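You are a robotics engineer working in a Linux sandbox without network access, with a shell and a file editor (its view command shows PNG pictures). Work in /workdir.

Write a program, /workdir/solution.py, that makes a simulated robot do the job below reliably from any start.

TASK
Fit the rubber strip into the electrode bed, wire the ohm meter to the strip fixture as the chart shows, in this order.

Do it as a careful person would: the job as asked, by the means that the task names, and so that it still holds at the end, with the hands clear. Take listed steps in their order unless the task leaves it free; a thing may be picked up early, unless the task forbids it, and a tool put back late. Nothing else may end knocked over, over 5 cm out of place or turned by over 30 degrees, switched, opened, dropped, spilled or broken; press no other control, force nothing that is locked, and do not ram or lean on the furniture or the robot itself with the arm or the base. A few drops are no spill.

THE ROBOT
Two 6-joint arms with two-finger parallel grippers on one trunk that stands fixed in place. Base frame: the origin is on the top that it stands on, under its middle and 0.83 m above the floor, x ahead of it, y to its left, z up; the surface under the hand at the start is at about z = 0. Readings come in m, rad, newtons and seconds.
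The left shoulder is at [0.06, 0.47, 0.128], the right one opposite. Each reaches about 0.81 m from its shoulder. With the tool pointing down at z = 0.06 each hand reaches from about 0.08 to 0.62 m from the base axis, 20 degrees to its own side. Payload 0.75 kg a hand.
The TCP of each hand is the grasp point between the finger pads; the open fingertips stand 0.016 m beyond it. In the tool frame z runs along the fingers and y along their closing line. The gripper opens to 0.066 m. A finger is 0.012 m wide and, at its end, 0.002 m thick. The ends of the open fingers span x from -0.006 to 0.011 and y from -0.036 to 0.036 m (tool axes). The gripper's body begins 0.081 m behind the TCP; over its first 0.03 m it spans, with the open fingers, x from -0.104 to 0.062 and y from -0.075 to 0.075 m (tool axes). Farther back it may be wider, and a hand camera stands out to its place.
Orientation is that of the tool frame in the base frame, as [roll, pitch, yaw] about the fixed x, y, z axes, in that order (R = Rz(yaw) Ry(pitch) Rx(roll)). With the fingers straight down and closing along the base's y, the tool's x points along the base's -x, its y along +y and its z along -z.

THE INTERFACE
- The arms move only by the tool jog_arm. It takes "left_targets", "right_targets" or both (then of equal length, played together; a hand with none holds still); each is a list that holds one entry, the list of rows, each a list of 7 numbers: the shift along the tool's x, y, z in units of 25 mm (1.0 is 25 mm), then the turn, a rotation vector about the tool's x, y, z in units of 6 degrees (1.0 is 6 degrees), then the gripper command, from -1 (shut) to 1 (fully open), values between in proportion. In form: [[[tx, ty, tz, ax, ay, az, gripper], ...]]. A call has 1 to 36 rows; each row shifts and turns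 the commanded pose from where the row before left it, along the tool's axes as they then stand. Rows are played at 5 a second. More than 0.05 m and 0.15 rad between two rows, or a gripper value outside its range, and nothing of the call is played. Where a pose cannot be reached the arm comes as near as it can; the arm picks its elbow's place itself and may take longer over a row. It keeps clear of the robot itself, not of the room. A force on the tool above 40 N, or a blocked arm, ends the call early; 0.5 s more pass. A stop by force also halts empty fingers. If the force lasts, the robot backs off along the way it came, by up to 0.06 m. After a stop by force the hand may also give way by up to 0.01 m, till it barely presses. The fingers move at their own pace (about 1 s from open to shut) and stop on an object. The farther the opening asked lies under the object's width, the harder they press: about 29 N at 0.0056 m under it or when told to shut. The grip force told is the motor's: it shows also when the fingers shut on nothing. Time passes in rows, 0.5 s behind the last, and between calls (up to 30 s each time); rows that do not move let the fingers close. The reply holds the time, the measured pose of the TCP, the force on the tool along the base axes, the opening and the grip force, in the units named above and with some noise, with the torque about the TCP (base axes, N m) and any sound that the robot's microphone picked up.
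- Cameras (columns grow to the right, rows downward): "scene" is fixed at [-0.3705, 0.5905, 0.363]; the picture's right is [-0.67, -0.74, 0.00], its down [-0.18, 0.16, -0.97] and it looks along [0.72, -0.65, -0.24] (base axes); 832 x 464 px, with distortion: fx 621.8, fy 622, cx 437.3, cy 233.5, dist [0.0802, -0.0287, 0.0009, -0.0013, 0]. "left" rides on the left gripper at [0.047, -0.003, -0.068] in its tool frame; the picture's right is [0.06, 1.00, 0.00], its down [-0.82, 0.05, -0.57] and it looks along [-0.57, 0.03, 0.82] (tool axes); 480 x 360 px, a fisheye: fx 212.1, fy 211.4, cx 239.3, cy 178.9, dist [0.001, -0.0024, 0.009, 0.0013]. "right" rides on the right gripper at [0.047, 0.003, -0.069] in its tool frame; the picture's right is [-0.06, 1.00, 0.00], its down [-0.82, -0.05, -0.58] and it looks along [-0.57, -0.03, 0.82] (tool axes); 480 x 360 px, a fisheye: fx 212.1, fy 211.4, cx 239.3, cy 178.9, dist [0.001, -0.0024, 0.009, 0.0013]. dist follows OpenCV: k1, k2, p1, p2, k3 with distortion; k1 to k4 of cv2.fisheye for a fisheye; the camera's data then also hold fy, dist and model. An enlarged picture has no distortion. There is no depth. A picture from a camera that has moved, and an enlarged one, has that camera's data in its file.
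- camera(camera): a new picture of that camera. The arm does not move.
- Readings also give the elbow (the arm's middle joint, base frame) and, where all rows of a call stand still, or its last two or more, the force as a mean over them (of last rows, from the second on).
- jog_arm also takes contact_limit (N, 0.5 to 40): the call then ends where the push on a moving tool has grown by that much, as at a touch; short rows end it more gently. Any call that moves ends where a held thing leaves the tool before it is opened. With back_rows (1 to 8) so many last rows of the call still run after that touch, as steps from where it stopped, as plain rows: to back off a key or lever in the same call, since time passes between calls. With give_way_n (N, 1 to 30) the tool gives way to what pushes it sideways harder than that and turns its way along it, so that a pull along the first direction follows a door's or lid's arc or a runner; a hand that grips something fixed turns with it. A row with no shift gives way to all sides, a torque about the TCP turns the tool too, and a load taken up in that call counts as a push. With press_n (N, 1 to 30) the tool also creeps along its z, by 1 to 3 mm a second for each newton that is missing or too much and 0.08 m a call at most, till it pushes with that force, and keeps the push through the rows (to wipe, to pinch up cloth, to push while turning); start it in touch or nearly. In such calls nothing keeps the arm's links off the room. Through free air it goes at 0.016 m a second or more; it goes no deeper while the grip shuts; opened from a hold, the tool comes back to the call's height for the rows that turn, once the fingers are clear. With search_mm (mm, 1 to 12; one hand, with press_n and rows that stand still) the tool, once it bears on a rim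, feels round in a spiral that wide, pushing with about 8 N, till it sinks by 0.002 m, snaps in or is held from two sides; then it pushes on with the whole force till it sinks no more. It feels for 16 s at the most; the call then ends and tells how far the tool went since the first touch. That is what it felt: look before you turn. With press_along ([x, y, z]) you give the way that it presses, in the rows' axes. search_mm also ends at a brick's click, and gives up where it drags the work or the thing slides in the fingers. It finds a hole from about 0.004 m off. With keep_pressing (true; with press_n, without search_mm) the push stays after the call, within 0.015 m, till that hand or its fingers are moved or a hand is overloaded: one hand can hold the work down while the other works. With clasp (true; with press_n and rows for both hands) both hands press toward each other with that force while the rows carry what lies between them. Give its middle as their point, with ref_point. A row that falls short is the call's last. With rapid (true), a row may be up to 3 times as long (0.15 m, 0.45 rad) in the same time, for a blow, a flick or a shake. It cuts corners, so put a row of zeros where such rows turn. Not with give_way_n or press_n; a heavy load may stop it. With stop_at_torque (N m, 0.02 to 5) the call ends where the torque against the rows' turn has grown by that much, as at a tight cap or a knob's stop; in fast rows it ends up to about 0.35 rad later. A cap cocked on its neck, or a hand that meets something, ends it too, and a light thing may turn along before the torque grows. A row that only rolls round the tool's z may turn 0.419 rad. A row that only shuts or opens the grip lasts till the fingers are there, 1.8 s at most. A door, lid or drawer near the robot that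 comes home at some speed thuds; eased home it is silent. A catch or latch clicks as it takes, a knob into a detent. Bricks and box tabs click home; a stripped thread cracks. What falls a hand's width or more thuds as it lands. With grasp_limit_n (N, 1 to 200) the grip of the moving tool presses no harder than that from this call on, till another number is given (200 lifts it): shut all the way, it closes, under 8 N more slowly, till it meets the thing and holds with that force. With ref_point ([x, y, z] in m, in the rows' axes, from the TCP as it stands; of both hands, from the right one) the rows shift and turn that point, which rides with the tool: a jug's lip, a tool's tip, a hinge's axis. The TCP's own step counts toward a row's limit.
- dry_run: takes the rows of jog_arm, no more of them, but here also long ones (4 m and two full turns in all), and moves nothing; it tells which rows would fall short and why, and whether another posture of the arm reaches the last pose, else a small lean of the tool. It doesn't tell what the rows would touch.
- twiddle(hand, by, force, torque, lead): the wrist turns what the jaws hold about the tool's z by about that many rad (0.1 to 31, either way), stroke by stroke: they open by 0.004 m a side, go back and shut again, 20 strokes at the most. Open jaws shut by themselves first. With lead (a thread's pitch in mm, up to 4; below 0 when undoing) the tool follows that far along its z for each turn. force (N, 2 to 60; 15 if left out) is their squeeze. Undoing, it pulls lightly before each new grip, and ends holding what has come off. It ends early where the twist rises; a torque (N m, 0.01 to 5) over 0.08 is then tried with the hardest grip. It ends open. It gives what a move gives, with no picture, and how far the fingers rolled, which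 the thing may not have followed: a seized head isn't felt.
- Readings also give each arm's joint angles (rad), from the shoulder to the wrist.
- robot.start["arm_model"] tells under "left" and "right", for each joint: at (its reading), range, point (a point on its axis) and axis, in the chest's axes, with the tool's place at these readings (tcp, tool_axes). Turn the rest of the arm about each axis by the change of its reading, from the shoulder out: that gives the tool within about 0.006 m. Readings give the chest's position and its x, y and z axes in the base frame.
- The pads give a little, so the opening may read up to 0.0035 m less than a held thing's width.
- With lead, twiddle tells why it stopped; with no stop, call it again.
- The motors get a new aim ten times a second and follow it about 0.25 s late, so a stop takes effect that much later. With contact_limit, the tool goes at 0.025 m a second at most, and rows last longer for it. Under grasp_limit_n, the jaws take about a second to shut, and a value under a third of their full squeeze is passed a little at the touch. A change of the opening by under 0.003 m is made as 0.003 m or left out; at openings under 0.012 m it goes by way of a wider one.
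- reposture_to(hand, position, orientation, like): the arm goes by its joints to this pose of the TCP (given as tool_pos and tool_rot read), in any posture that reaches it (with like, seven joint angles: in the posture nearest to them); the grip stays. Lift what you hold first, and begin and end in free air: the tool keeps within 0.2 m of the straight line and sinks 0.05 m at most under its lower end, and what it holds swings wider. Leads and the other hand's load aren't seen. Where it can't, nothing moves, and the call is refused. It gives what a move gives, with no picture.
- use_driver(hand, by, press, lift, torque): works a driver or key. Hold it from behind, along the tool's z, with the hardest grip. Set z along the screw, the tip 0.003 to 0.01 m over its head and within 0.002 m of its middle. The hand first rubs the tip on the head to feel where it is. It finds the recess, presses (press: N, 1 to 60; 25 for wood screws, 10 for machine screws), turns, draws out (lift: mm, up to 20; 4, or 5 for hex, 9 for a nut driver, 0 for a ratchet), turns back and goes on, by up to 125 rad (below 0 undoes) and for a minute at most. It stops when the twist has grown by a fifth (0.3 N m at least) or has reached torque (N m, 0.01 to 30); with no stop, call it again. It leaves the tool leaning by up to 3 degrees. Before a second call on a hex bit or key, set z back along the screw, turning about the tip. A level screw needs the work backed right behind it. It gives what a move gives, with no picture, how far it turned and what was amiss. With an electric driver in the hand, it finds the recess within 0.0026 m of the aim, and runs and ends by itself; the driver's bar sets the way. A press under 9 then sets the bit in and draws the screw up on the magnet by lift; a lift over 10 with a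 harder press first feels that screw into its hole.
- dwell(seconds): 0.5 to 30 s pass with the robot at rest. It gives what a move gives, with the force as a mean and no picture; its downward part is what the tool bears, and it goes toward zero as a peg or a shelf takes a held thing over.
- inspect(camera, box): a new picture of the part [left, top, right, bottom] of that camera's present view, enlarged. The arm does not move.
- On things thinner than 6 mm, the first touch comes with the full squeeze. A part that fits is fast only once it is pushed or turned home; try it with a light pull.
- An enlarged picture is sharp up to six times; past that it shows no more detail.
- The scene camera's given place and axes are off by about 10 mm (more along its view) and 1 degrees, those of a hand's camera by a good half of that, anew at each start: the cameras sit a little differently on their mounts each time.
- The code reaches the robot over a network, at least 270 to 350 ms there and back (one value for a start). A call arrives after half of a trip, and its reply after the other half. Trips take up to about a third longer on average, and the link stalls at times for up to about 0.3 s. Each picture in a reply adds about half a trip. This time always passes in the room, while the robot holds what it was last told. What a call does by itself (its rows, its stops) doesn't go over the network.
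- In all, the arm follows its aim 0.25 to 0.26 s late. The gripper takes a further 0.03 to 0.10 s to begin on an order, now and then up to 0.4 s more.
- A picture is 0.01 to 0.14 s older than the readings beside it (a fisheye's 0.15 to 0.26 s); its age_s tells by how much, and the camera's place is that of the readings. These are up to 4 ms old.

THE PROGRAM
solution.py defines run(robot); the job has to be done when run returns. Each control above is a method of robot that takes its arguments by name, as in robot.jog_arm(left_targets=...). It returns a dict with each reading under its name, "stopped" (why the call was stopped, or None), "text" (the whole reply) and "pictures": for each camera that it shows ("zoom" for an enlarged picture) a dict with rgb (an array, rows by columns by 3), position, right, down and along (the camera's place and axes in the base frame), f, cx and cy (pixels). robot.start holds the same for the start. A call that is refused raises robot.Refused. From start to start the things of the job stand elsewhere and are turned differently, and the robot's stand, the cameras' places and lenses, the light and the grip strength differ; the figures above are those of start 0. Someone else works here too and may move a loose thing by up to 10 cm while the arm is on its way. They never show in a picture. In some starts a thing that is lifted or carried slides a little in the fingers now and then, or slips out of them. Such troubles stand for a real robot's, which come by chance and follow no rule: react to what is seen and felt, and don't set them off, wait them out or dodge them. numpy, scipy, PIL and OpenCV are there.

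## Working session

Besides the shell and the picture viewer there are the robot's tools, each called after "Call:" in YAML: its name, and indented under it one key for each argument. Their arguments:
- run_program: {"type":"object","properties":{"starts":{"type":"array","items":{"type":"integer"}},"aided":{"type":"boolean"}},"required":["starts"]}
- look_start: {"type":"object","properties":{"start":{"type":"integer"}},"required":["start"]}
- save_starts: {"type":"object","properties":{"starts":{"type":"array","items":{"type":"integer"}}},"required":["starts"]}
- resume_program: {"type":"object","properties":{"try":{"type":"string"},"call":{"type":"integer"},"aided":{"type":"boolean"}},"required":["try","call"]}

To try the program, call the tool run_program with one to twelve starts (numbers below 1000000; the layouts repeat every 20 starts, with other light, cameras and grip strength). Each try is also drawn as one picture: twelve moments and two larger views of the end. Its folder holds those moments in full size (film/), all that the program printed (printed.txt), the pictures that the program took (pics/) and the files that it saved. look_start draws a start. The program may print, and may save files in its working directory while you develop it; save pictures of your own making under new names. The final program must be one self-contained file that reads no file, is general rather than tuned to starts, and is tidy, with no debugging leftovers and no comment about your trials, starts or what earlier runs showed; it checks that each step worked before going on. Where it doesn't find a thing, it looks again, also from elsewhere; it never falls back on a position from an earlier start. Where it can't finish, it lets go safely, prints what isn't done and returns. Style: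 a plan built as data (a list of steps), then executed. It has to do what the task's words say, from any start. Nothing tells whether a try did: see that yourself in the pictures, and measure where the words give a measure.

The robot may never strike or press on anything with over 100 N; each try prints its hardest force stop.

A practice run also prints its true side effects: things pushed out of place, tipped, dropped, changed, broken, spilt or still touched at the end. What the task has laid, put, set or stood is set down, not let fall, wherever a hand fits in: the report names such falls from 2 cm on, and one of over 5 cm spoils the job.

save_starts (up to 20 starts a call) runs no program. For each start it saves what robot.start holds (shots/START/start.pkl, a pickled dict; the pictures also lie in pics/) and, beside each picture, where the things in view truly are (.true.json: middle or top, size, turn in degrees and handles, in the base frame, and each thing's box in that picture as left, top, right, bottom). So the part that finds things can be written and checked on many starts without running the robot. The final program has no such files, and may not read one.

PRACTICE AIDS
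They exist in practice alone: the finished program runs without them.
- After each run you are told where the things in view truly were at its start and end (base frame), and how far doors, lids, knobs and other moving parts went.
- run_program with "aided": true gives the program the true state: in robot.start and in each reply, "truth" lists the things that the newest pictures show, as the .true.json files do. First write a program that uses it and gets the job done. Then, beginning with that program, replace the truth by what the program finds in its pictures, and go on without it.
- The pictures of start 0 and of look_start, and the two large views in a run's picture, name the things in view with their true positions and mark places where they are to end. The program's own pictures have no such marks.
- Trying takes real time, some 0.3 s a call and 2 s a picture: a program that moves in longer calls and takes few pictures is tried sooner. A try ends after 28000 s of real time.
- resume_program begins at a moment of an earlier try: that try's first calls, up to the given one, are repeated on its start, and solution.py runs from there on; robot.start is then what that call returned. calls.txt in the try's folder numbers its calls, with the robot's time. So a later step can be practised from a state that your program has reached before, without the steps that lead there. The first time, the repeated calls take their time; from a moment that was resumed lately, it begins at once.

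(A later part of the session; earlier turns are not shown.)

```bash
cd /workdir; cat p3_shapes.py p4_things.py
```

```text
# ---------------------------------------------------------------- shapes
# A shape is a function from the camera's place, in the thing's frame, to the edge samples seen from there.

# A finger's outline for shut jaws (tool frame): far flank, far and near corner of its end, near flank.
FINGER = np.array([[-9.2, 2.0, -4.9], [-1.7, -0.1, 15.3], [8.5, 0.0, 15.5], [10.7, 8.6, 1.3]]) * MM

# A box's frame lies on the table under the middle of its front; x points into it.
BOX_SIZE = {"fixture": np.array([119.2, 93.9, 56.1]) * MM, "meter": np.array([119.0, 93.9, 92.5]) * MM}
SOCKETS = {"fixture": ["A", "B", "C", "D", "E"],
           "meter": ["FORCE +", "SENSE +", "GUARD", "SENSE -", "FORCE -"]}
SOCKET_PLACES = np.array([[0, 64 - 32 * k, 30] for k in range(5)]) * MM
SOCKET_RINGS = ((8.5 * MM, 1, 24), (4.25 * MM, -1, 12), (2.4 * MM, 1, 8))
BED = np.array([35.7, 0, 71.4]) * MM  # the middle of the bed, level with the top of its brackets


def finger_outline(opening, side):
    return (FINGER + Y * opening / 2) * [1, side, 1]


def fingers_shape(opening):
    parts = []
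    for side in (1, -1):
        flank, far, near, back = finger_outline(opening, side)
        parts += [line(far, flank, -side * Y, 1, 16), line(far, near, -side * Y, 1, 10, 0.15),
                  line(near, back, Z + side * Y / 2, 1, 16)]
    return lambda eye: np.vstack(parts)


def bracket_edges():
    parts = []
    for end in (1, -1):
        def at(x, y):
            return BED + np.array([x, end * y, 0]) * MM
        parts += [line(at(-15, 55), at(15, 55), Y, 0, 12), line(at(-11, 51), at(11, 51), -end * Y, -1, 8)]
        for f in (1, -1):
            parts += [line(at(15 * f, 30), at(15 * f, 55), X, 0, 10),
                      line(at(11 * f, 30), at(11 * f, 51), -f * X, -1, 8),
                      line(at(11 * f, 30), at(15 * f, 30), Y, 0, 3, 0.3)]
    return np.vstack(parts)


def box_shape(name, density=1, filled=()):
    depth, half, height = BOX_SIZE[name]
    empty = [place for place in SOCKET_PLACES if not any(np.allclose(place, other) for other in filled)]
    front = [ring(place, radius, sign, count * density) for place in empty for radius, sign, count in SOCKET_RINGS]
    front += [line([0, -half, 0], [0, half, 0], Z, 1, 24 * density)]
    top = [line([0, -half, height], [0, half, height], Z, 0, 16 * density)]
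    for s in (1, -1):
        front += [line([0, s * half, 0], [0, s * half, height], -s * Y, 1, 10)]
        top += [line([0, s * half, height], [depth, s * half, height], Y, 0, 12)]
    if name == "fixture":
        top += [bracket_edges()]

    def shape(eye):
        return np.vstack(top + front if unit(eye - SOCKET_PLACES[2])[0] < -0.25 else top)
    return shape


def socket_shape(place):
    edges = np.vstack([ring(place, radius, sign, 2 * count) for radius, sign, count in SOCKET_RINGS])
    return lambda eye: edges


def whiteness(rgb):
    return rgb.min(-1)


def sockets_template(grain):
    """The row of sockets of either box, as its whiteness looks from straight ahead."""
    y, z = np.meshgrid(np.arange(-54, 55) * grain, np.arange(-9, 10) * grain)
    radius = np.min([np.hypot(y - place[1], z) for place in SOCKET_PLACES], 0)
    dark = (radius < 8.5 * MM) & ((radius > 4.25 * MM) | (radius < 2.4 * MM))
    return blur(1 - dark.astype(np.float32), 1.0)


def find_box(picture, name):
    """Search a whole picture for a box by its row of sockets; gives its pose in the camera's frame, or None."""
    grain = 1.5 * MM
    template = sockets_template(grain)
    origin = picture.eye[:3, 3]
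    sight = np.array([0.2, 0, SOCKET_PLACES[2, 2] - origin[2]])
    guesses = []
    for scale in 1.05 ** np.arange(-9, 8):
        for roll in np.arange(-9, 10, 3) * DEG:
            plane = pose(origin + scale * sight, turn(X * roll) @ np.array([-Y, -Z, X]).T)
            flat, seen = picture.flatten(plane, (0.6, 0.24), grain)
            match = cv2.matchTemplate(blur(whiteness(flat), 0.8) * seen, template, cv2.TM_CCOEFF_NORMED)
            for _ in range(2):
                _, score, _, corner = cv2.minMaxLoc(match)
                match[:, max(0, corner[0] - 90):corner[0] + 90] = 0
                pixel = np.add(corner, np.array(template.shape[::-1]) // 2) - np.array(seen.shape[::-1]) // 2
                T = plane @ pose(np.r_[pixel * grain, 0], np.array([Z, -X, -Y]).T) @ pose(-SOCKET_PLACES[2])
                if score > 0.45 and box_kind(picture, T) == name:
                    guesses.append((score, inv(picture.eye) @ T))
    fits = [fit_shape(picture, whiteness(picture.rgb), box_shape(name), T, spread(6, 4))
            for _, T in sorted(guesses, key=lambda guess: -guess[0])[:4]]
    best = max(fits, key=lambda fit: fit.count, default=None)
    return best.T if best and best.share > 0.6 and best.count > 150 else None


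def box_kind(picture, T):
    """The meter's sockets are coloured, the fixture's are grey."""
    rims = np.array([ring(place, 6.4 * MM, 0, 12)[:, :3] for place in SOCKET_PLACES[:4]])
    colours = sample(picture.rgb, picture.project(apply(inv(picture.eye) @ T, rims))).mean(1)
    shares = colours / (colours.sum(1, keepdims=True) + 1)
    return "meter" if shares.std(0).max() > 0.035 else "fixture"


# ---------------------------------------------------------------- loose things

def solid_outline(parts, eye, spacing, hiders=()):
    """Edge samples round convex parts, each a cloud of corners, as seen from eye; the tone falls outward."""
    ahead = unit(parts[0].mean(0) - eye)
    across = unit(np.cross(ahead, Y if abs(ahead[1]) < 0.7 else X))
    axes = np.array([across, np.cross(ahead, across), ahead])

    def flat(points):
        seen = (points - eye) @ axes.T
        return (1000 * seen[:, :2] / seen[:, 2:]).astype(np.float32)

    hulls = [part[cv2.convexHull(flat(part), returnPoints=False)[:, 0]] for part in [*parts, *hiders]]
    rows = []
    for hull in hulls[:len(parts)]:
        loop = np.vstack([hull, hull[:1]])
        way = np.r_[0, np.cumsum(np.linalg.norm(np.diff(flat(loop), axis=0), axis=1))]
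        at = np.arange(0, way[-1], 1000 * spacing / np.linalg.norm(hull.mean(0) - eye))
        k = np.searchsorted(way, at, side="right") - 1
        points = loop[k] + ((at - way[k]) / (way[k + 1] - way[k]))[:, None] * (loop[k + 1] - loop[k])
        tangent = unit(loop[k + 1] - loop[k])
        out = unit(np.cross(tangent, points - eye))
        out *= np.sign((out * (points - hull.mean(0))).sum(1))[:, None]
        others = [flat(other) for other in hulls if other is not hull]
        free = [all(cv2.pointPolygonTest(other, (float(u), float(v)), True) < -3 for other in others)
                for u, v in flat(points)]
        rows.append(np.c_[points, tangent, out, -np.ones(len(k))][free])
    return np.vstack(rows)


def corners(low, high, rounding=0.0):
    signs = np.array(list(product((-1, 1), repeat=3)))
    ball = unit(np.array([v for v in product(range(3), repeat=3) if max(v) == 2], float))
    middle, half = np.add(low, high) / 2, np.subtract(high, low) / 2
    return np.unique((middle + signs[:, None] * (half - rounding + rounding * ball)).reshape(-1, 3), axis=0)


def cone(*ends):
    return np.vstack([ring(X * x, radius, 0, 24)[:, :3] for x, radius in ends])


# A plug's frame lies at the root of its pin; x points along the pin.
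PIN = 18 * MM
PLUG_BODY = corners([-30, -6, -6], [0, 6, 6], 2) * MM
PLUG_RELIEF = cone((-30, 4.5), (-40, 3)) * MM
PLUG_CORD = cone((-40, 2.5), (-60, 3.5)) * MM
PLUG_PIN = cone((0, 2.5), (18, 2.5)) * MM
SOCKET_RIM = cone((-3, 10), (0, 10)) * MM

# For each colour of lead: its hue in degrees, and the mix of red, green and blue that sets it off from grey.
COLOURS = {"red": (0, [1, -0.5, -0.5]), "yellow": (47, [0.5, 0.5, -1]), "green": (135, [-0.5, 1, -0.5]),
           "blue": (220, [-0.5, -0.5, 1]), "black": (None, [-0.5, -0.5, -0.5])}

# A template is a list of (x from, x to, |y| from, |y| to, weight), in mm: the weighted means that make its score.
PLUG_TEMPLATE = [(-27, -3, 3, 5.5, 0.8), (-48, -30, 0, 2, 0.2), (-30, 0, 11, 15, -0.5), (6, 16, 0, 8, -0.6),
                 (-52, -43, 5, 11, -0.4)]
STRIP_TEMPLATE = [(-47, 47, 0, 8, 1.0), (-50, 50, 15, 21, -0.7), (-63, -55, 0, 10, -0.3), (55, 63, 0, 10, -0.3)]

# The strip's frame lies in its middle; x runs along it.
STRIP = corners([-50, -10, -3], [50, 10, 3]) * MM
BRACKETS = [corners([30, -15, -11], [55, 15, 6]) * [end * MM, MM, MM] for end in (1, -1)]


def strip_shape(eye, width):
    return solid_outline([STRIP * [1, width / np.ptp(STRIP[:, 1]), 1]], eye, 1.5 * MM)


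def plug_shape(eye, swell):
    return solid_outline([PLUG_BODY * [1, swell, swell], PLUG_RELIEF], eye, 0.7 * MM, [PLUG_CORD])


def tone_of(picture, colour):
    return picture.rgb @ np.float32(COLOURS[colour][1])


def likeness(rgb, colour, grain):
    """How much each pixel of a flattened picture looks like this colour, from 0 to 1."""
    hue, saturation, value = cv2.split(cv2.cvtColor(rgb, cv2.COLOR_RGB2HSV))
    if colour == "black":
        around = cv2.medianBlur(value.astype(np.uint8), 2 * int(0.03 / grain) + 1) + 1.0
        return np.clip((1 - value / around) / 0.4, 0, 1) * np.clip((0.5 - saturation) / 0.15, 0, 1)
    off = np.abs((hue - COLOURS[colour][0] + 180) % 360 - 180)
    return np.clip((24 - off) / 8, 0, 1) * np.clip((saturation - 0.3) / 0.2, 0, 1) * (value > 30)


def find_flat(picture, colour, template, middle, size, least, grain=1.5 * MM):
    """Things of this colour and outline that lie level round a place: (score, pose), the best first."""
    flat, seen = picture.flatten(pose(middle), size, grain)
    like = np.where(seen, likeness(flat, colour, grain), 0.25).astype(np.float32)
    half = int(np.abs(np.array(template)[:, :4]).max() * MM / grain) + 3
    u, v = np.meshgrid(*[np.arange(-half, half + 1) * grain / MM] * 2)
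    yaws, scores = np.arange(0, 360, 6) * DEG, []
    for yaw in yaws:
        x, y = u * np.cos(yaw) + v * np.sin(yaw), np.abs(v * np.cos(yaw) - u * np.sin(yaw))
        zones = [np.clip(np.min([x - x0, x1 - x, y - y0 if y0 else y1 - y, y1 - y], 0) + 0.5, 0, 1)
                 for x0, x1, y0, y1, _ in template]
        kernel = sum(zone * row[4] / zone.sum() for zone, row in zip(zones, template))
        scores.append(cv2.filter2D(like, -1, kernel.astype(np.float32), borderType=cv2.BORDER_CONSTANT))
    best, which, found = np.max(scores, 0), np.argmax(scores, 0), []
    while best.max() > least and len(found) < 4:
        _, score, _, peak = cv2.minMaxLoc(best)
        place = np.r_[(peak - np.array(best.shape[::-1]) // 2) * grain, 0] + middle
        found.append((score, level(place, yaws[which[peak[::-1]]])))
        cv2.circle(best, peak, int(0.02 / grain), 0, -1)
    return found
```

```bash
cd /workdir; cat p5_arm.py
```

```text
# ---------------------------------------------------------------- arms

JOINTS = [0, 1, 3, 4, 5, 6]  # the readings' third joint is fixed
FULL_OPENING = 0.066


class Chain:
    """An arm's kinematics as its motors know it."""

    def __init__(self, start, side):
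        model, chest = start["arm_model"][side], np.array(start["chest position"])
        self.zero = np.array(model["at"])[JOINTS]
        self.low, self.high = np.array(model["range"])[JOINTS].T
        self.points = np.array(model["point"])[JOINTS] + chest
        self.axes = unit(np.array(model["axis"])[JOINTS])
        self.tool = pose(model["tcp"] + chest, squared(np.array(model["tool_axes"]).T))

    def forward(self, joints):
        """The tool's pose, and its Jacobian in the base's axes."""
        T, points, axes = np.eye(4), [], []
        for point, axis, angle in zip(self.points, self.axes, joints - self.zero):
            points.append(apply(T, point))
            axes.append(T[:3, :3] @ axis)
            R = turn(axis * angle)
            T = T @ pose(point - R @ point, R)
        T = T @ self.tool
        return T, np.c_[np.cross(axes, T[:3, 3] - points), axes].T

    def solve(self, goal, joints):
        for _ in range(60):
            T, jacobian = self.forward(joints)
            miss = np.r_[goal[:3, 3] - T[:3, 3], turn_vector(goal[:3, :3] @ T[:3, :3].T)]
            if np.abs(miss).max() < 1e-5:
                return joints
            step = np.linalg.solve(jacobian.T @ jacobian + 1e-6 * np.eye(6), jacobian.T @ miss)
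            joints = joints + step * min(1.0, 0.3 / np.abs(step).max())
        raise Trouble("a pose is out of reach")


def read_pose(reply, side):
    return pose(reply[side + "_tool_pos"], Rotation.from_euler("xyz", reply[side + "_tool_rot"]).as_matrix())


class Arm:
    """One arm. Its poses are true ones: `errors` holds what its readings are off by."""

    # joint offsets, shift of the arm's foot, shift and turn of the camera on its mount
    ERRORS = np.r_[np.array([1, 0.6, 1, 4, 4, 5]) * DEG, [5 * MM] * 3, [2 * MM] * 3, [0.5 * DEG] * 3]
    LAG = np.array([2.0, 12.0, 5.5, 5.0, 4.0, 2.0]) * 1e-3  # friction holds each joint this far behind its aim
    STIFFNESS = np.array([67.0, 230.0, 270.0, 75.0, 190.0, 7.5])  # N m per rad

    def __init__(self, start, side):
        self.side, self.sign = side, 1 if side == "left" else -1
        self.chain = Chain(start, side)
        self.lens = Picture(start["pictures"][side])
        self.read_mount = inv(read_pose(start, side)) @ self.lens.read_eye
        self.mount = self.read_mount
        self.errors = np.zeros(len(self.ERRORS))
        self.note(start)
        self.home, self.aim, self.grip = self.joints, read_pose(start, side), 1.0
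        self.slack = np.zeros(6)  # the aim that would leave each joint just where it is, less its reading

    def note(self, reply):
        joints = np.array(reply[self.side + "_joint angles"])[JOINTS]
        T, jacobian = self.chain.forward(joints)
        self.joints = joints + np.linalg.pinv(jacobian[:3]) @ (reply[self.side + "_tool_pos"] - T[:3, 3])
        self.opening = reply[self.side + "_opening"]
        self.force = np.array(reply[self.side + "_contact_force"])

    def eye_at(self, joints, errors):
        flange = shifted(self.chain.forward(joints + errors[:6])[0], errors[6:9])
        return flange @ self.mount @ step_pose(errors[9:])

    def tool_at(self, joints):
        return self.eye_at(joints, self.errors) @ inv(self.mount)

    @property
    def tool(self):
        return self.tool_at(self.joints)

    def joints_for(self, tool, seed):
        flange = tool @ self.mount @ inv(step_pose(self.errors[9:])) @ inv(self.mount)
        return self.chain.solve(shifted(flange, -self.errors[6:9]), seed + self.errors[:6]) - self.errors[:6]

    def set_opening(self, opening):
        self.grip = float(np.clip(2 * opening / FULL_OPENING - 1, -1, 1))

    def posture(self, tool):
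        """The joints for a pose, with the wrist's roll within half a turn."""
        joints = self.joints_for(tool, self.home)
        return np.r_[joints[:5], wrap(joints[5])]

    def reaches(self, tool):
        """Whether the arm gets to this pose, and somewhat above and beyond it."""
        beyond = shifted(tool, 0.025 * unit((tool[:3, 3] - self.chain.points[0]) * [1, 1, 0]) + 0.04 * Z)
        try:
            joints, _ = self.posture(tool), self.posture(beyond)
        except Trouble:
            return False
        return min((joints - self.chain.low).min(), (self.chain.high - joints).min()) > 2 * DEG

    def rows_for(self, start, goal, pace):
        swing = np.linalg.norm(step_between(start, goal)[3:])
        if swing > 1.0:
            swing = max(swing, np.abs(self.posture(goal) - self.posture(start)).max())
        return int(max(np.linalg.norm(goal[:3, 3] - start[:3, 3]) / pace, swing / min(0.11, 6 * pace))) + 1

    def route(self, goals, counts):
        """The joints, row by row, along straight lines through these poses. Wide turns go the wrist's way round."""
        path, T = [self.joints], self.tool
        for goal, count in zip(goals, counts):
            swing, first = turn_vector(T[:3, :3].T @ goal[:3, :3]), path[-1]
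            wide = np.linalg.norm(swing) > 2.0
            last = self.posture(goal) if wide else None
            for share in np.arange(1, count + 1) / count:
                axes = self.tool_at(first + share * (last - first))[:3, :3] if wide else T[:3, :3] @ turn(share * swing)
                path.append(self.joints_for(pose(T[:3, 3] + share * (goal - T)[:3, 3], axes), path[-1]))
            T = goal

    def aims_for(self, path):
        """What to ask of the motors so that, in spite of friction, the joints follow a path."""
        aims, lead = [], np.zeros(6)
        for before, joints in zip(path, path[1:]):
            moving = np.abs(joints - before) > 4e-4
            lead = np.where(moving, np.sign(joints - before), lead)
            aims.append(joints + self.slack + lead * self.LAG)
        return aims

    def run_up(self, start, near, end):
        """Aims that draw back to one pose and pass through the next two with every joint sliding one way.

        Friction then errs in the same way each time. Also gives the joints that are meant at the end.
        """
        start, near, end = (self.joints_for(T, self.joints) for T in (start, near, end))
        way = np.sign(end - start)
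        start = near - way * np.maximum(np.abs(near - start), 0.004)
        lead = self.slack + way * self.LAG
        back = self.slack - way * self.LAG
        forth = [*np.linspace(start, near, 4), *np.linspace(near, end, 3)[1:], end]
        return [start + back] * 2 + [joints + lead for joints in forth], end

    def strain(self, point, force):
        """How far each joint's aim has to lead for the hand to press with this force at that point."""
        T, jacobian = self.chain.forward(self.joints + self.errors[:6])
        return jacobian.T @ np.r_[force, np.cross(point - self.tool[:3, 3], force)] / self.STIFFNESS

    def rows_to(self, aims, rapid=False):
        rows = []
        for joints in aims:
            step = step_between(self.aim, self.chain.forward(joints)[0])
            length = max(np.linalg.norm(step[:3]) / 0.048, np.linalg.norm(step[3:]) / 0.145)
            count = int(length / (3 if rapid else 1)) + 1
            start = self.aim
            for k in range(1, count + 1):
                part = step_between(self.aim, start @ step_pose(step * k / count))
                rows.append([*map(float, part[:3] / 0.025), *map(float, part[3:] / (6 * DEG)), self.grip])
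                self.aim = self.aim @ step_pose(part)
        return rows

    def still_rows(self, count):
        return [[0.0] * 6 + [self.grip]] * count

    def learn_slack(self, path):
        """Update the slack from where a free move along this path came to rest."""
        behind = self.chain.solve(self.aim, self.joints) - self.joints
        moved, last = self.joints - path[0], path[-1] - path[max(0, len(path) - 3)]
        sliding = (np.abs(moved) > 1.5e-3) & (np.abs(last) > 4e-4)
        gain = np.clip(0.4 + np.abs(path[-1] - path[0]).max() * 3, 0.4, 1.0)
        self.slack = np.where(sliding, self.slack + gain * (behind - np.sign(last) * self.LAG - self.slack),
                              self.slack + 0.7 * (np.clip(self.slack, behind - self.LAG, behind + self.LAG) - self.slack))

    def veil(self):
        """For each finger, three planes through the camera that bound its outline."""
        planes = []
        for side in (1, -1):
            outline = apply(inv(self.mount), finger_outline(self.opening, side))
            normals = unit(np.cross(outline[:-1], outline[1:]))
            within = outline[[0, 3]].mean(0)
            planes.append(-normals * np.sign(normals @ within)[:, None])
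        return planes


class Rig:
    """Both arms, their cameras, and what is known of the arms' errors and of the boxes' places."""

    VIEW_NOISE = spread(0.7, 0.25)  # what the error model leaves unexplained in a camera's pose

    def __init__(self, robot):
        self.robot = robot
        self.left, self.right = self.arms = [Arm(robot.start, side) for side in ("left", "right")]
        self.boxes = {"fixture": np.zeros(4), "meter": np.zeros(4)}  # x, y, z, yaw
        self.snaps = 0  # how often a plug has been heard to snap in
        box_spread = [0, 0, 0.3 * MM, 0]
        self.cov = np.diag(np.r_[Arm.ERRORS, Arm.ERRORS, box_spread, box_spread] ** 2)

    # ---- moving

    def note(self, reply):
        for arm in self.arms:
            arm.note(reply)
        self.snaps += "snap" in str(reply.get("heard"))
        return reply

    def play(self, rows, may_stop=False, **options):
        """Play rows, given per arm, in as few calls as they fit in."""
        length = max(map(len, rows.values()))
        rows = {arm: own + arm.still_rows(length - len(own)) for arm, own in rows.items()}
        for first in range(0, length, 36):
            targets = {arm.side + "_targets": [own[first:first + 36]] for arm, own in rows.items()}
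            reply = self.note(self.robot.jog_arm(**targets, **options))
            if reply["stopped"]:
                for arm in self.arms:
                    arm.aim = read_pose(reply, arm.side)
                if may_stop:
                    break
                raise Trouble(reply["stopped"])
        return reply

    def move(self, goals, pace=0.03, rest=2):
        """Move arms in step, each through as many poses; pace is the longest way in a row."""
        counts = np.max([[arm.rows_for(*leg, pace) for leg in zip([arm.tool, *poses], poses)]
                         for arm, poses in goals.items()], 0)
        paths = {arm: arm.route(poses, counts) for arm, poses in goals.items()}
        self.play({arm: arm.rows_to(arm.aims_for(path)) + arm.still_rows(rest) for arm, path in paths.items()})
        for arm, path in paths.items():
            arm.learn_slack(path)

    def run_up(self, goals, learn=0.0):
        """Each arm runs up through its three poses; learn is the share of the miss that goes into its slack."""
        plans = {arm: arm.run_up(*poses) for arm, poses in goals.items()}
        self.play({arm: arm.rows_to(aims) for arm, (aims, _) in plans.items()})
        for arm, (_, end) in plans.items():
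            arm.slack = arm.slack + learn * (end - arm.joints)

    def ease(self, arms):
        """Let these arms stop pushing."""
        self.play({arm: arm.rows_to([arm.joints + arm.slack]) + arm.still_rows(1) for arm in arms})

    def set_jaws(self, openings):
        for arm, opening in openings.items():
            arm.set_opening(opening)
        self.play({arm: arm.still_rows(4) for arm in openings})

    # ---- looking

    def look(self, arm, points=None, margin=8):
        """A picture from this hand; enlarged on these points if any are given."""
        if points is None:
            data = self.robot.camera(camera=arm.side)["pictures"][arm.side]
        else:
            uv = arm.lens.project(apply(inv(arm.tool @ arm.mount), points))
            size = np.array([arm.lens.width, arm.lens.height])
            half = np.clip(np.ptp(uv, axis=0).max() / 2 + margin, 40, 150)
            middle = np.clip((uv.min(0) + uv.max(0)) / 2, half, size - half)
            box = [int(v) for v in np.r_[middle - half, middle + half]]
            data = self.robot.inspect(camera=arm.side, box=box)["pictures"]["zoom"]
        picture = Picture(data)
        picture.joints = arm.chain.solve(picture.read_eye @ inv(arm.read_mount), arm.joints)
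        picture.eye = arm.eye_at(picture.joints, arm.errors)
        picture.veil = arm.veil()
        return picture

    def box(self, name):
        return level(self.boxes[name][:3], self.boxes[name][3])

    def expect_box(self, arm, picture, name):
        """Where a box should lie in the camera's frame, and how that depends on all that is estimated."""
        def seen(errors, box):
            return inv(arm.eye_at(picture.joints, errors)) @ level(box[:3], box[3])
        count, box = len(Arm.ERRORS), self.boxes[name]
        T, jacobian = seen(arm.errors, box), np.zeros((6, len(self.cov)))
        for k, nudge in enumerate(1e-5 * np.eye(count)):
            jacobian[:, self.arms.index(arm) * count + k] = step_between(T, seen(arm.errors + nudge, box)) / 1e-5
        for k, nudge in enumerate(1e-5 * np.eye(4)):
            column = 2 * count + 4 * list(self.boxes).index(name) + k
            jacobian[:, column] = step_between(T, seen(arm.errors, box + nudge)) / 1e-5
        return T, jacobian, jacobian @ self.cov @ jacobian.T + self.VIEW_NOISE

    def correct(self, picture, arm, step, jacobian, cov, remaining):
        """A Kalman update from a fit that moved an expected pose by step and left that covariance."""
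        gain = self.cov @ jacobian.T @ np.linalg.inv(cov)
        change = gain @ step
        self.cov = self.cov - gain @ (cov - remaining) @ gain.T
        count = len(Arm.ERRORS)
        for k, each in enumerate(self.arms):
            each.errors = each.errors + change[k * count:(k + 1) * count]
        for k, name in enumerate(self.boxes):
            self.boxes[name] = self.boxes[name] + change[2 * count + 4 * k:][:4]
        picture.eye = arm.eye_at(picture.joints, arm.errors)

    def doubt(self, name, shift_mm, turn_deg):
        """Allow for a box having moved."""
        first = 2 * len(Arm.ERRORS) + 4 * list(self.boxes).index(name)
        self.cov[first:first + 4, first:first + 4] += np.diag([shift_mm * MM, shift_mm * MM, 0, turn_deg * DEG]) ** 2

    def first_sight(self, arm, picture, name, T):
        """Take in a box that was found, at T in the camera's frame, with nothing to go by."""
        found = picture.eye @ T
        self.boxes[name] = np.r_[found[:2, 3], 0, yaw_of(found)]
        self.doubt(name, 100, 20)
        expected, jacobian, cov = self.expect_box(arm, picture, name)
        remaining = np.linalg.inv(np.linalg.inv(cov) + np.linalg.inv(spread(2, 1)))
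        step = remaining @ np.linalg.solve(spread(2, 1), step_between(expected, T))
        self.correct(picture, arm, step, jacobian, cov, remaining)

    def sight(self, arm, picture, name, shape=None, least_share=0.5):
        """Fit a known box in a picture and learn from it; gives its pose as this picture shows it, or None."""
        expected, jacobian, cov = self.expect_box(arm, picture, name)
        fit = fit_shape(picture, whiteness(picture.rgb), shape or box_shape(name), expected, cov)
        if fit.share < least_share or fit.count < 25:
            return None
        self.correct(picture, arm, step_between(expected, fit.T), jacobian, cov, fit.cov)
        return picture.eye @ fit.T

    def find_fingers(self, arm):
        """Measure where the camera sits relative to the fingers."""
        outline = np.vstack([finger_outline(arm.opening, side) for side in (1, -1)])
        picture = self.look(arm, apply(arm.tool, outline), margin=22)
        picture.veil = []
        fit = fit_shape(picture, picture.rgb.mean(-1), fingers_shape(arm.opening), inv(arm.read_mount),
                        spread(5, 0.6))
        if fit.share > 0.75:
            arm.mount = inv(fit.T)
        return fit.share > 0.75
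```

```bash
cd /workdir; sed -n 1,340p p6_job.py
```

```text
# ---------------------------------------------------------------- the things of the job

FINGERTIP = FINGER[1:3] * [1, 0, 1]
PADS_GIVE = 1.1 * MM  # the opening reads this much under a held thing's width

# Points on the underside of a hand (tool frame): rail, knuckles, camera, fingers.
HAND = np.array([*product(range(-35, 41, 25), range(-75, 76, 5), [-79]), *product([-28, 0, 28], [-41, 41], [-50]),
                 *product([40, 62], [-10, 10], [-62]), *product([-2, 9], [-14, 14], [15])]) * MM


class Thing:
    """A loose thing, the arm that handles it, and its `seat`: its pose on its box when it is home.

    `place` is where it was last seen at rest, `held` its pose in the hand. It is `placed` from being
    brought to its seat on, `fast` once it has snapped in, and `home` once that has been checked in a picture.
    """

    def __init__(self, name, arm, colour, box, seat):
        self.name, self.arm, self.colour, self.box, self.seat = name, arm, colour, box, seat
        self.place = self.held = None
        self.placed = self.fast = self.home = False

    @property
    def carried(self):
        return self.arm.tool @ self.held

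    def hand_for(self, T):
        """The hand's pose that brings the held thing to T."""
        return T @ inv(self.held)

    def bodies(self, T):
        return [apply(T, part) for part in self.PARTS]

    def fit(self, picture, guesses):
        """Its best fit, in the base frame, near one of some (pose, covariance); None if its outline isn't there."""
        tone, best = tone_of(picture, self.colour), None
        least_share, least_count = (self.LEAST_SHARE, 80) if self.held is None and not self.placed else (0.65, 25)
        for expected, cov in guesses:
            fit = fit_shape(picture, tone, self.shape, inv(picture.eye) @ expected, cov)
            if fit.count > least_count and fit.share > (best.share + 0.03 if best else least_share):
                best = fit
            if best and best.share > 0.9:
                break
        return best and Fit(picture.eye @ best.T, best.cov, best.share, best.count)

    def fit_in(self, picture, seat):
        """Its fit in its seat, leaving out what hides it there or can't be told from it."""
        rest = picture.hiding([apply(seat, cover) for cover in self.COVERS])
        return self.fit(rest, [(seat, self.SEATED), (seat, 9 * self.SEATED)])


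class Strip(Thing):
    WIDTH, OPENING, HEIGHTS, LEAST_SHARE = 0.020, 0.038, (0.019, 0.004, 0.065), 0.86
    PARTS, COVERS, TEMPLATE = [STRIP], BRACKETS, STRIP_TEMPLATE
    SPAN = corners([-56, -16, -3], [56, 16, 3]) * MM
    LYING, SEATED = spread([8, 4, 6], [4, 3, 5]), spread([2, 0.7, 2], [1, 2, 0.7])

    def __init__(self, arm):
        super().__init__("strip", arm, "black", "fixture", level(BED - Z * 4 * MM, 90 * DEG))

    def shape(self, eye):
        """The rubber is narrower in a grip."""
        return strip_shape(eye, self.WIDTH if self.held is None else self.arm.opening + PADS_GIVE)

    def grasps(self):
        """Poses for the hand that takes it, the best first."""
        middle, yaw = self.place[:3, 3], yaw_of(self.place) % np.pi
        depth = 4 * MM if 0.015 < middle[2] < 0.03 else 1.5 * MM
        for lean, heading in product((0, 8, -8), (yaw, yaw - np.pi)):
            yield hand_pose(middle - Z * depth, heading, 15 * DEG, lean * DEG) @ pose(-FINGERTIP.mean(0))

    def review(self, picture, seat):
        """Note from a picture whether it is right in its seat; if not, it has to be found anew."""
        fit = self.fit_in(picture, seat)
        self.home = bool(fit) and np.abs(apply(inv(seat) @ fit.T, STRIP) - STRIP).max() < 3 * MM
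        self.place = fit.T if self.home else None


class Plug(Thing):
    WIDTH, OPENING, HEIGHTS, LEAST_SHARE = 0.012, 0.026, (0.012,), 0.8
    PARTS, COVERS, TEMPLATE = [PLUG_BODY, PLUG_PIN, PLUG_RELIEF, PLUG_CORD], [SOCKET_RIM], PLUG_TEMPLATE
    SPAN = corners([-46, -10, -6], [20, 10, 6]) * MM
    LYING, SEATED = spread([4, 4, 6], [4, 4, 5]), spread([3, 0.7, 0.2], [10, 1, 1.5])

    def __init__(self, arm, colour, box, socket):
        seat = pose(SOCKET_PLACES[SOCKETS[box].index(socket)])
        super().__init__(f"{colour} plug for {socket}", arm, colour, box, seat)

    def shape(self, eye):
        """A bright colour bleeds a little over the outline."""
        return plug_shape(eye, 1.0 if self.colour == "black" else 1.022)

    def grasps(self):
        """Poses for the hand that takes it, the best first."""
        middle, yaw = apply(self.place, [-18 * MM, 0, 0]), yaw_of(self.place)
        choices = product([0] if self.placed else np.arange(-20, 21, 4), np.arange(-20, 21, 5))
        for skew, lean in sorted(choices, key=lambda choice: np.abs(choice).sum()):
            hand = hand_pose([0, 0, 0], yaw + skew * DEG, 20 * DEG, lean * DEG)
            tips = apply(hand, FINGERTIP)
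            if self.placed:
                yield shifted(hand, middle - tips.mean(0) + hand[:3, 2] * 4 * MM)
            else:
                lowest = tips[:, 2].min() - abs(np.sin(lean * DEG)) * self.OPENING / 2
                yield shifted(hand, middle - np.r_[tips.mean(0)[:2], lowest + 4.7 * MM])

    def hand_at(self, socket, depth_mm):
        """The hand's pose with the held plug's pin that deep in a socket."""
        return self.hand_for(socket @ pose(X * (depth_mm * MM - PIN)))

    def tip_in(self, socket):
        return apply(inv(socket) @ self.carried, X * PIN)

    def review(self, picture, seat):
        """Note from a picture whether it is right in its socket. One that has snapped in need only still be there."""
        fit = self.fit_in(picture, seat)
        out = -(inv(seat) @ fit.T)[0, 3] if fit else 3 * MM
        empty = not fit and fit_shape(picture, whiteness(picture.rgb), socket_shape(np.zeros(3)),
                                      inv(picture.eye) @ seat, spread(0.5, 0.2)).share > 0.8
        self.place = None if empty else seat @ pose(-X * out)
        self.home = not empty and out < (3.5 if self.fast else 0.5) * MM


class Push:
    """One go at pushing a held plug along a socket's line. Depths are those of the pin's tip, in mm."""

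    LEAK = 0.5

    def __init__(self, rig, plug, socket):
        self.rig, self.plug, self.arm, self.socket = rig, plug, plug.arm, socket
        rate = (self.joints_at(14) - self.joints_at(4)) / 10
        self.stride = np.clip(8 * MM / (rate ** 2 @ self.arm.STIFFNESS), 2, 5)
        self.lead = self.arm.slack + np.sign(rate) * self.arm.LAG
        self.inward = -np.sign(plug.seat[1, 3]) * rig.box(plug.box)[:3, 1]
        self.snaps = rig.snaps

    @property
    def depth(self):
        return self.plug.tip_in(self.socket)[0] / MM

    def joints_at(self, depth):
        return self.arm.joints_for(self.plug.hand_at(self.socket, depth), self.arm.joints)

    def stroke(self, stages, lean=0.0):
        """Go through (depth, force); lean is the share of the force with which the box is also borne down on."""
        way = self.socket[:3, 0] + lean * (self.inward / 2 - Z)
        strain = self.arm.strain(apply(self.socket, X * 6 * MM), way)
        aims = [self.joints_at(depth) + self.lead + force * strain for depth, force in stages]
        self.rig.play({self.arm: self.arm.rows_to(aims, rapid=True)}, may_stop=True, rapid=True)
        self.plug.fast = self.rig.snaps > self.snaps

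    def feel_in(self, until=3.5):
        """Push lightly in short strokes, allowing for each miss; gives whether the pin gets that deep."""
        force, goal = 0, max(3, self.depth + 1)
        while self.depth < until and force <= 9:
            before = self.depth
            self.stroke([(before, force), (goal, force), (goal, force)])
            if self.depth > 3.5:
                self.socket = self.socket @ pose(self.plug.tip_in(self.socket) * [0, self.LEAK, self.LEAK])
            self.lead = self.lead + 0.7 * (self.joints_at(self.depth) - self.arm.joints)
            force = force + 3 if self.depth - before < (goal - before) / 2 else max(force, 3)
            goal = min(self.depth + self.stride, until + 1)
        return self.depth >= until

    def jab(self, lean):
        self.stroke([(33, 14), (18, 14), (18, 14), (18, 4)], lean)
        self.end()

    def press(self, lean):
        for force in range(10, 25, 2):
            if self.plug.fast or self.depth > 19:
                break
            self.stroke([(max(self.depth + 0.3, 13), force)] * 3, lean)
        self.end()

    def first(self):
        self.jab(0.25)

    def again(self, attempt):
        self.press(0.5)

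    def end(self):
        self.rig.ease([self.arm])
        self.plug.fast = self.rig.snaps > self.snaps
        self.rig.doubt(self.plug.box, 3, 1)


# ---------------------------------------------------------------- the job

# The chart: each lead's socket on the meter and on the fixture.
WIRING = {"red": ("FORCE +", "A"), "yellow": ("SENSE +", "B"), "green": ("GUARD", "E"), "blue": ("SENSE -", "C"),
          "black": ("FORCE -", "D")}


class Job:
    SETBACKS = 10  # how often a step may start over

    # Views of a box: place before it (mm, y outward), yaw, tilt, roll.
    FRONT_VIEWS = [([-30, 0, 118], 0, 35, 0), ([-40, 25, 135], -10, 30, 0)]
    BOX_VIEWS = [([-70, 0, 120], 0, 40, 0), ([-70, 90, 130], -40, 35, 0), ([-70, 10, 170], 20, 5, 0),
                 ([-60, 20, 140], 0, 30, -25)]
    CROSS_VIEW = ([-100, 0, 140], -40, 35, 0)  # toward the other hand's box
    # Places (x, y outward, z) to look over the table from.
    LOOKOUTS = [(0.17, 0.22, 0.22), (0.26, 0.26, 0.22), (0.2, 0.1, 0.2), (0.34, 0.2, 0.24), (0.14, 0.14, 0.16)]

    def __init__(self, robot):
        self.rig = rig = Rig(robot)
        self.works_on = {rig.left: "meter", rig.right: "fixture"}
        self.strip = Strip(rig.right)
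        self.leads = {colour: [Plug(rig.left, colour, "meter", ours), Plug(rig.right, colour, "fixture", theirs)]
                      for colour, (ours, theirs) in WIRING.items()}
        self.things = [self.strip, *sum(self.leads.values(), [])]
        self.lost = set(self.works_on.values())  # the boxes whose places aren't known
        self.due = []

    def install(self, things):
        """Bring these things home, and any earlier ones that have come loose; start over after a setback."""
        self.due.append(things)
        setbacks = 0
        while True:
            left = next(filter(None, ([thing for thing in group if not thing.home] for group in self.due)), None)
            if left is None:
                return
            try:
                if self.lost:
                    self.put_down(self.in_hand())
                    self.find_boxes()
                (self.advance_strip if left[0] is self.strip else self.advance_lead)(left)
            except (Trouble, self.rig.robot.Refused) as trouble:
                setbacks += 1
                if setbacks > self.SETBACKS:
                    raise
                print("Starting over:", trouble)
                self.take_stock()
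                for thing in left:
                    if thing.held is None and not thing.placed:
                        thing.place = None

    def in_hand(self):
        return [thing for thing in self.things if thing.held is not None]

    def take_stock(self):
        self.rig.note(self.rig.robot.dwell(seconds=1.0))
        for thing in self.in_hand():
            if thing.arm.opening < thing.WIDTH / 2:
                thing.held = None

    # ---- the boxes

    def find_boxes(self):
        rig = self.rig
        for x, y, z in [(0.22, 0.05, 0.2), (0.18, 0.11, 0.22), (0.18, -0.01, 0.22), (0.24, 0.05, 0.16)]:
            for arm in rig.arms:
                arm.set_opening(FULL_OPENING)
            rig.move({arm: [raised(arm.tool, 0.14), hand_pose([x, y + 0.13 * arm.sign, z], 0, 42 * DEG)]
                      for arm in rig.arms})
            for arm, name in self.works_on.items():
                if name in self.lost and (arm.mount is not arm.read_mount or rig.find_fingers(arm)):
                    if self.make_out_box(arm, rig.look(arm), name):
                        self.lost.remove(name)
            if not self.lost:
                return
        raise Trouble("the " + " and the ".join(self.lost) + " can't be found")

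    def make_out_box(self, arm, picture, name):
        """Find a box by its row of sockets or, where plugs fill them, by its outline round where it was."""
        rig, found = self.rig, find_box(picture, name)
        if found is not None:
            rig.first_sight(arm, picture, name, found)
        elif rig.boxes[name].any():
            rig.doubt(name, 50, 12)
        else:
            return False
        filled = [thing.seat[:3, 3] for thing in self.things if thing.box == name and thing.placed]
        return rig.sight(arm, picture, name, box_shape(name, filled=filled), least_share=0.6) is not None

    def view_pose(self, arm, view):
        place, yaw, tilt, roll = view
        place = np.multiply(place, [MM, MM * arm.sign, MM])
        return self.rig.box(self.works_on[arm]) @ hand_pose(place, yaw * DEG * arm.sign, tilt * DEG, roll * DEG * arm.sign)

    def look_at(self, arm, name):
        depth, half, height = BOX_SIZE[name]
        return self.rig.look(arm, apply(self.rig.box(name), corners([0, -half, 0], [depth / 3, half, height])))

    def look_at_front(self, arm, more=()):
        front = apply(self.rig.box(self.works_on[arm]), corners([-0.04, -0.08, 0.02], [0, 0.08, 0.04]))
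        return self.rig.look(arm, np.vstack([front, *more]))

    def calibrate(self):
        rig, names = self.rig, list(self.works_on.values())
        for view in [*self.BOX_VIEWS, self.CROSS_VIEW]:
            rig.move({arm: [self.view_pose(arm, view)] for arm in rig.arms})
            for arm, name in zip(rig.arms, names[::-1] if view is self.CROSS_VIEW else names):
                rig.sight(arm, self.look_at(arm, name), name)

    def seat_of(self, thing, box=None):
        return (self.rig.box(thing.box) if box is None else box) @ thing.seat

    def sight(self, arm, picture, shape=None):
        """The pose of this arm's box as a picture shows it past the things that are on it or in the hand."""
        name, hand = self.works_on[arm], picture.eye @ inv(arm.mount)
        bodies = [body for thing in self.things if thing.arm is arm and (thing.placed or thing.held is not None)
                  for body in thing.bodies(self.seat_of(thing) if thing.held is None else hand @ thing.held)]
        rest = picture.hiding(bodies)
        box = self.rig.sight(arm, rest, name, shape)
        if box is None and shape is None:
            self.rig.doubt(name, 8, 3)
            box = self.rig.sight(arm, rest, name)
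        if box is None:
            self.lost.add(name)
            raise Trouble(f"the {name} isn't where it was")
        picture.eye = rest.eye
        return box

    def review(self, arms):
        """Check that all that is on these arms' boxes is right home; what seems not to be gets a second look."""
        things = [thing for thing in self.things if thing.arm in arms and thing.placed]
        for view in self.FRONT_VIEWS:
            arms = [arm for arm in arms if any(thing.arm is arm for thing in things)]
            for arm in arms:
                arm.set_opening(FULL_OPENING)
            self.travel({arm: self.view_pose(arm, view) for arm in arms})
            for arm in arms:
                own = [thing for thing in things if thing.arm is arm]
                picture = self.look_at_front(arm, [apply(self.seat_of(thing), thing.SPAN) for thing in own])
                box = self.sight(arm, picture)
                for thing in own:
                    thing.review(picture, self.seat_of(thing, box))
            things = [thing for thing in things if not thing.home]
            if not things:
                return
        for thing in things:
            thing.placed, thing.fast = thing.place is not None, False
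        raise Trouble("not right home: " + ", ".join(thing.name for thing in things))

    def room(self, hand):
        """How far a hand in this pose stays from the boxes."""
        gaps = []
        for name, (depth, half, height) in BOX_SIZE.items():
            points = apply(inv(self.rig.box(name)) @ hand, HAND)
```

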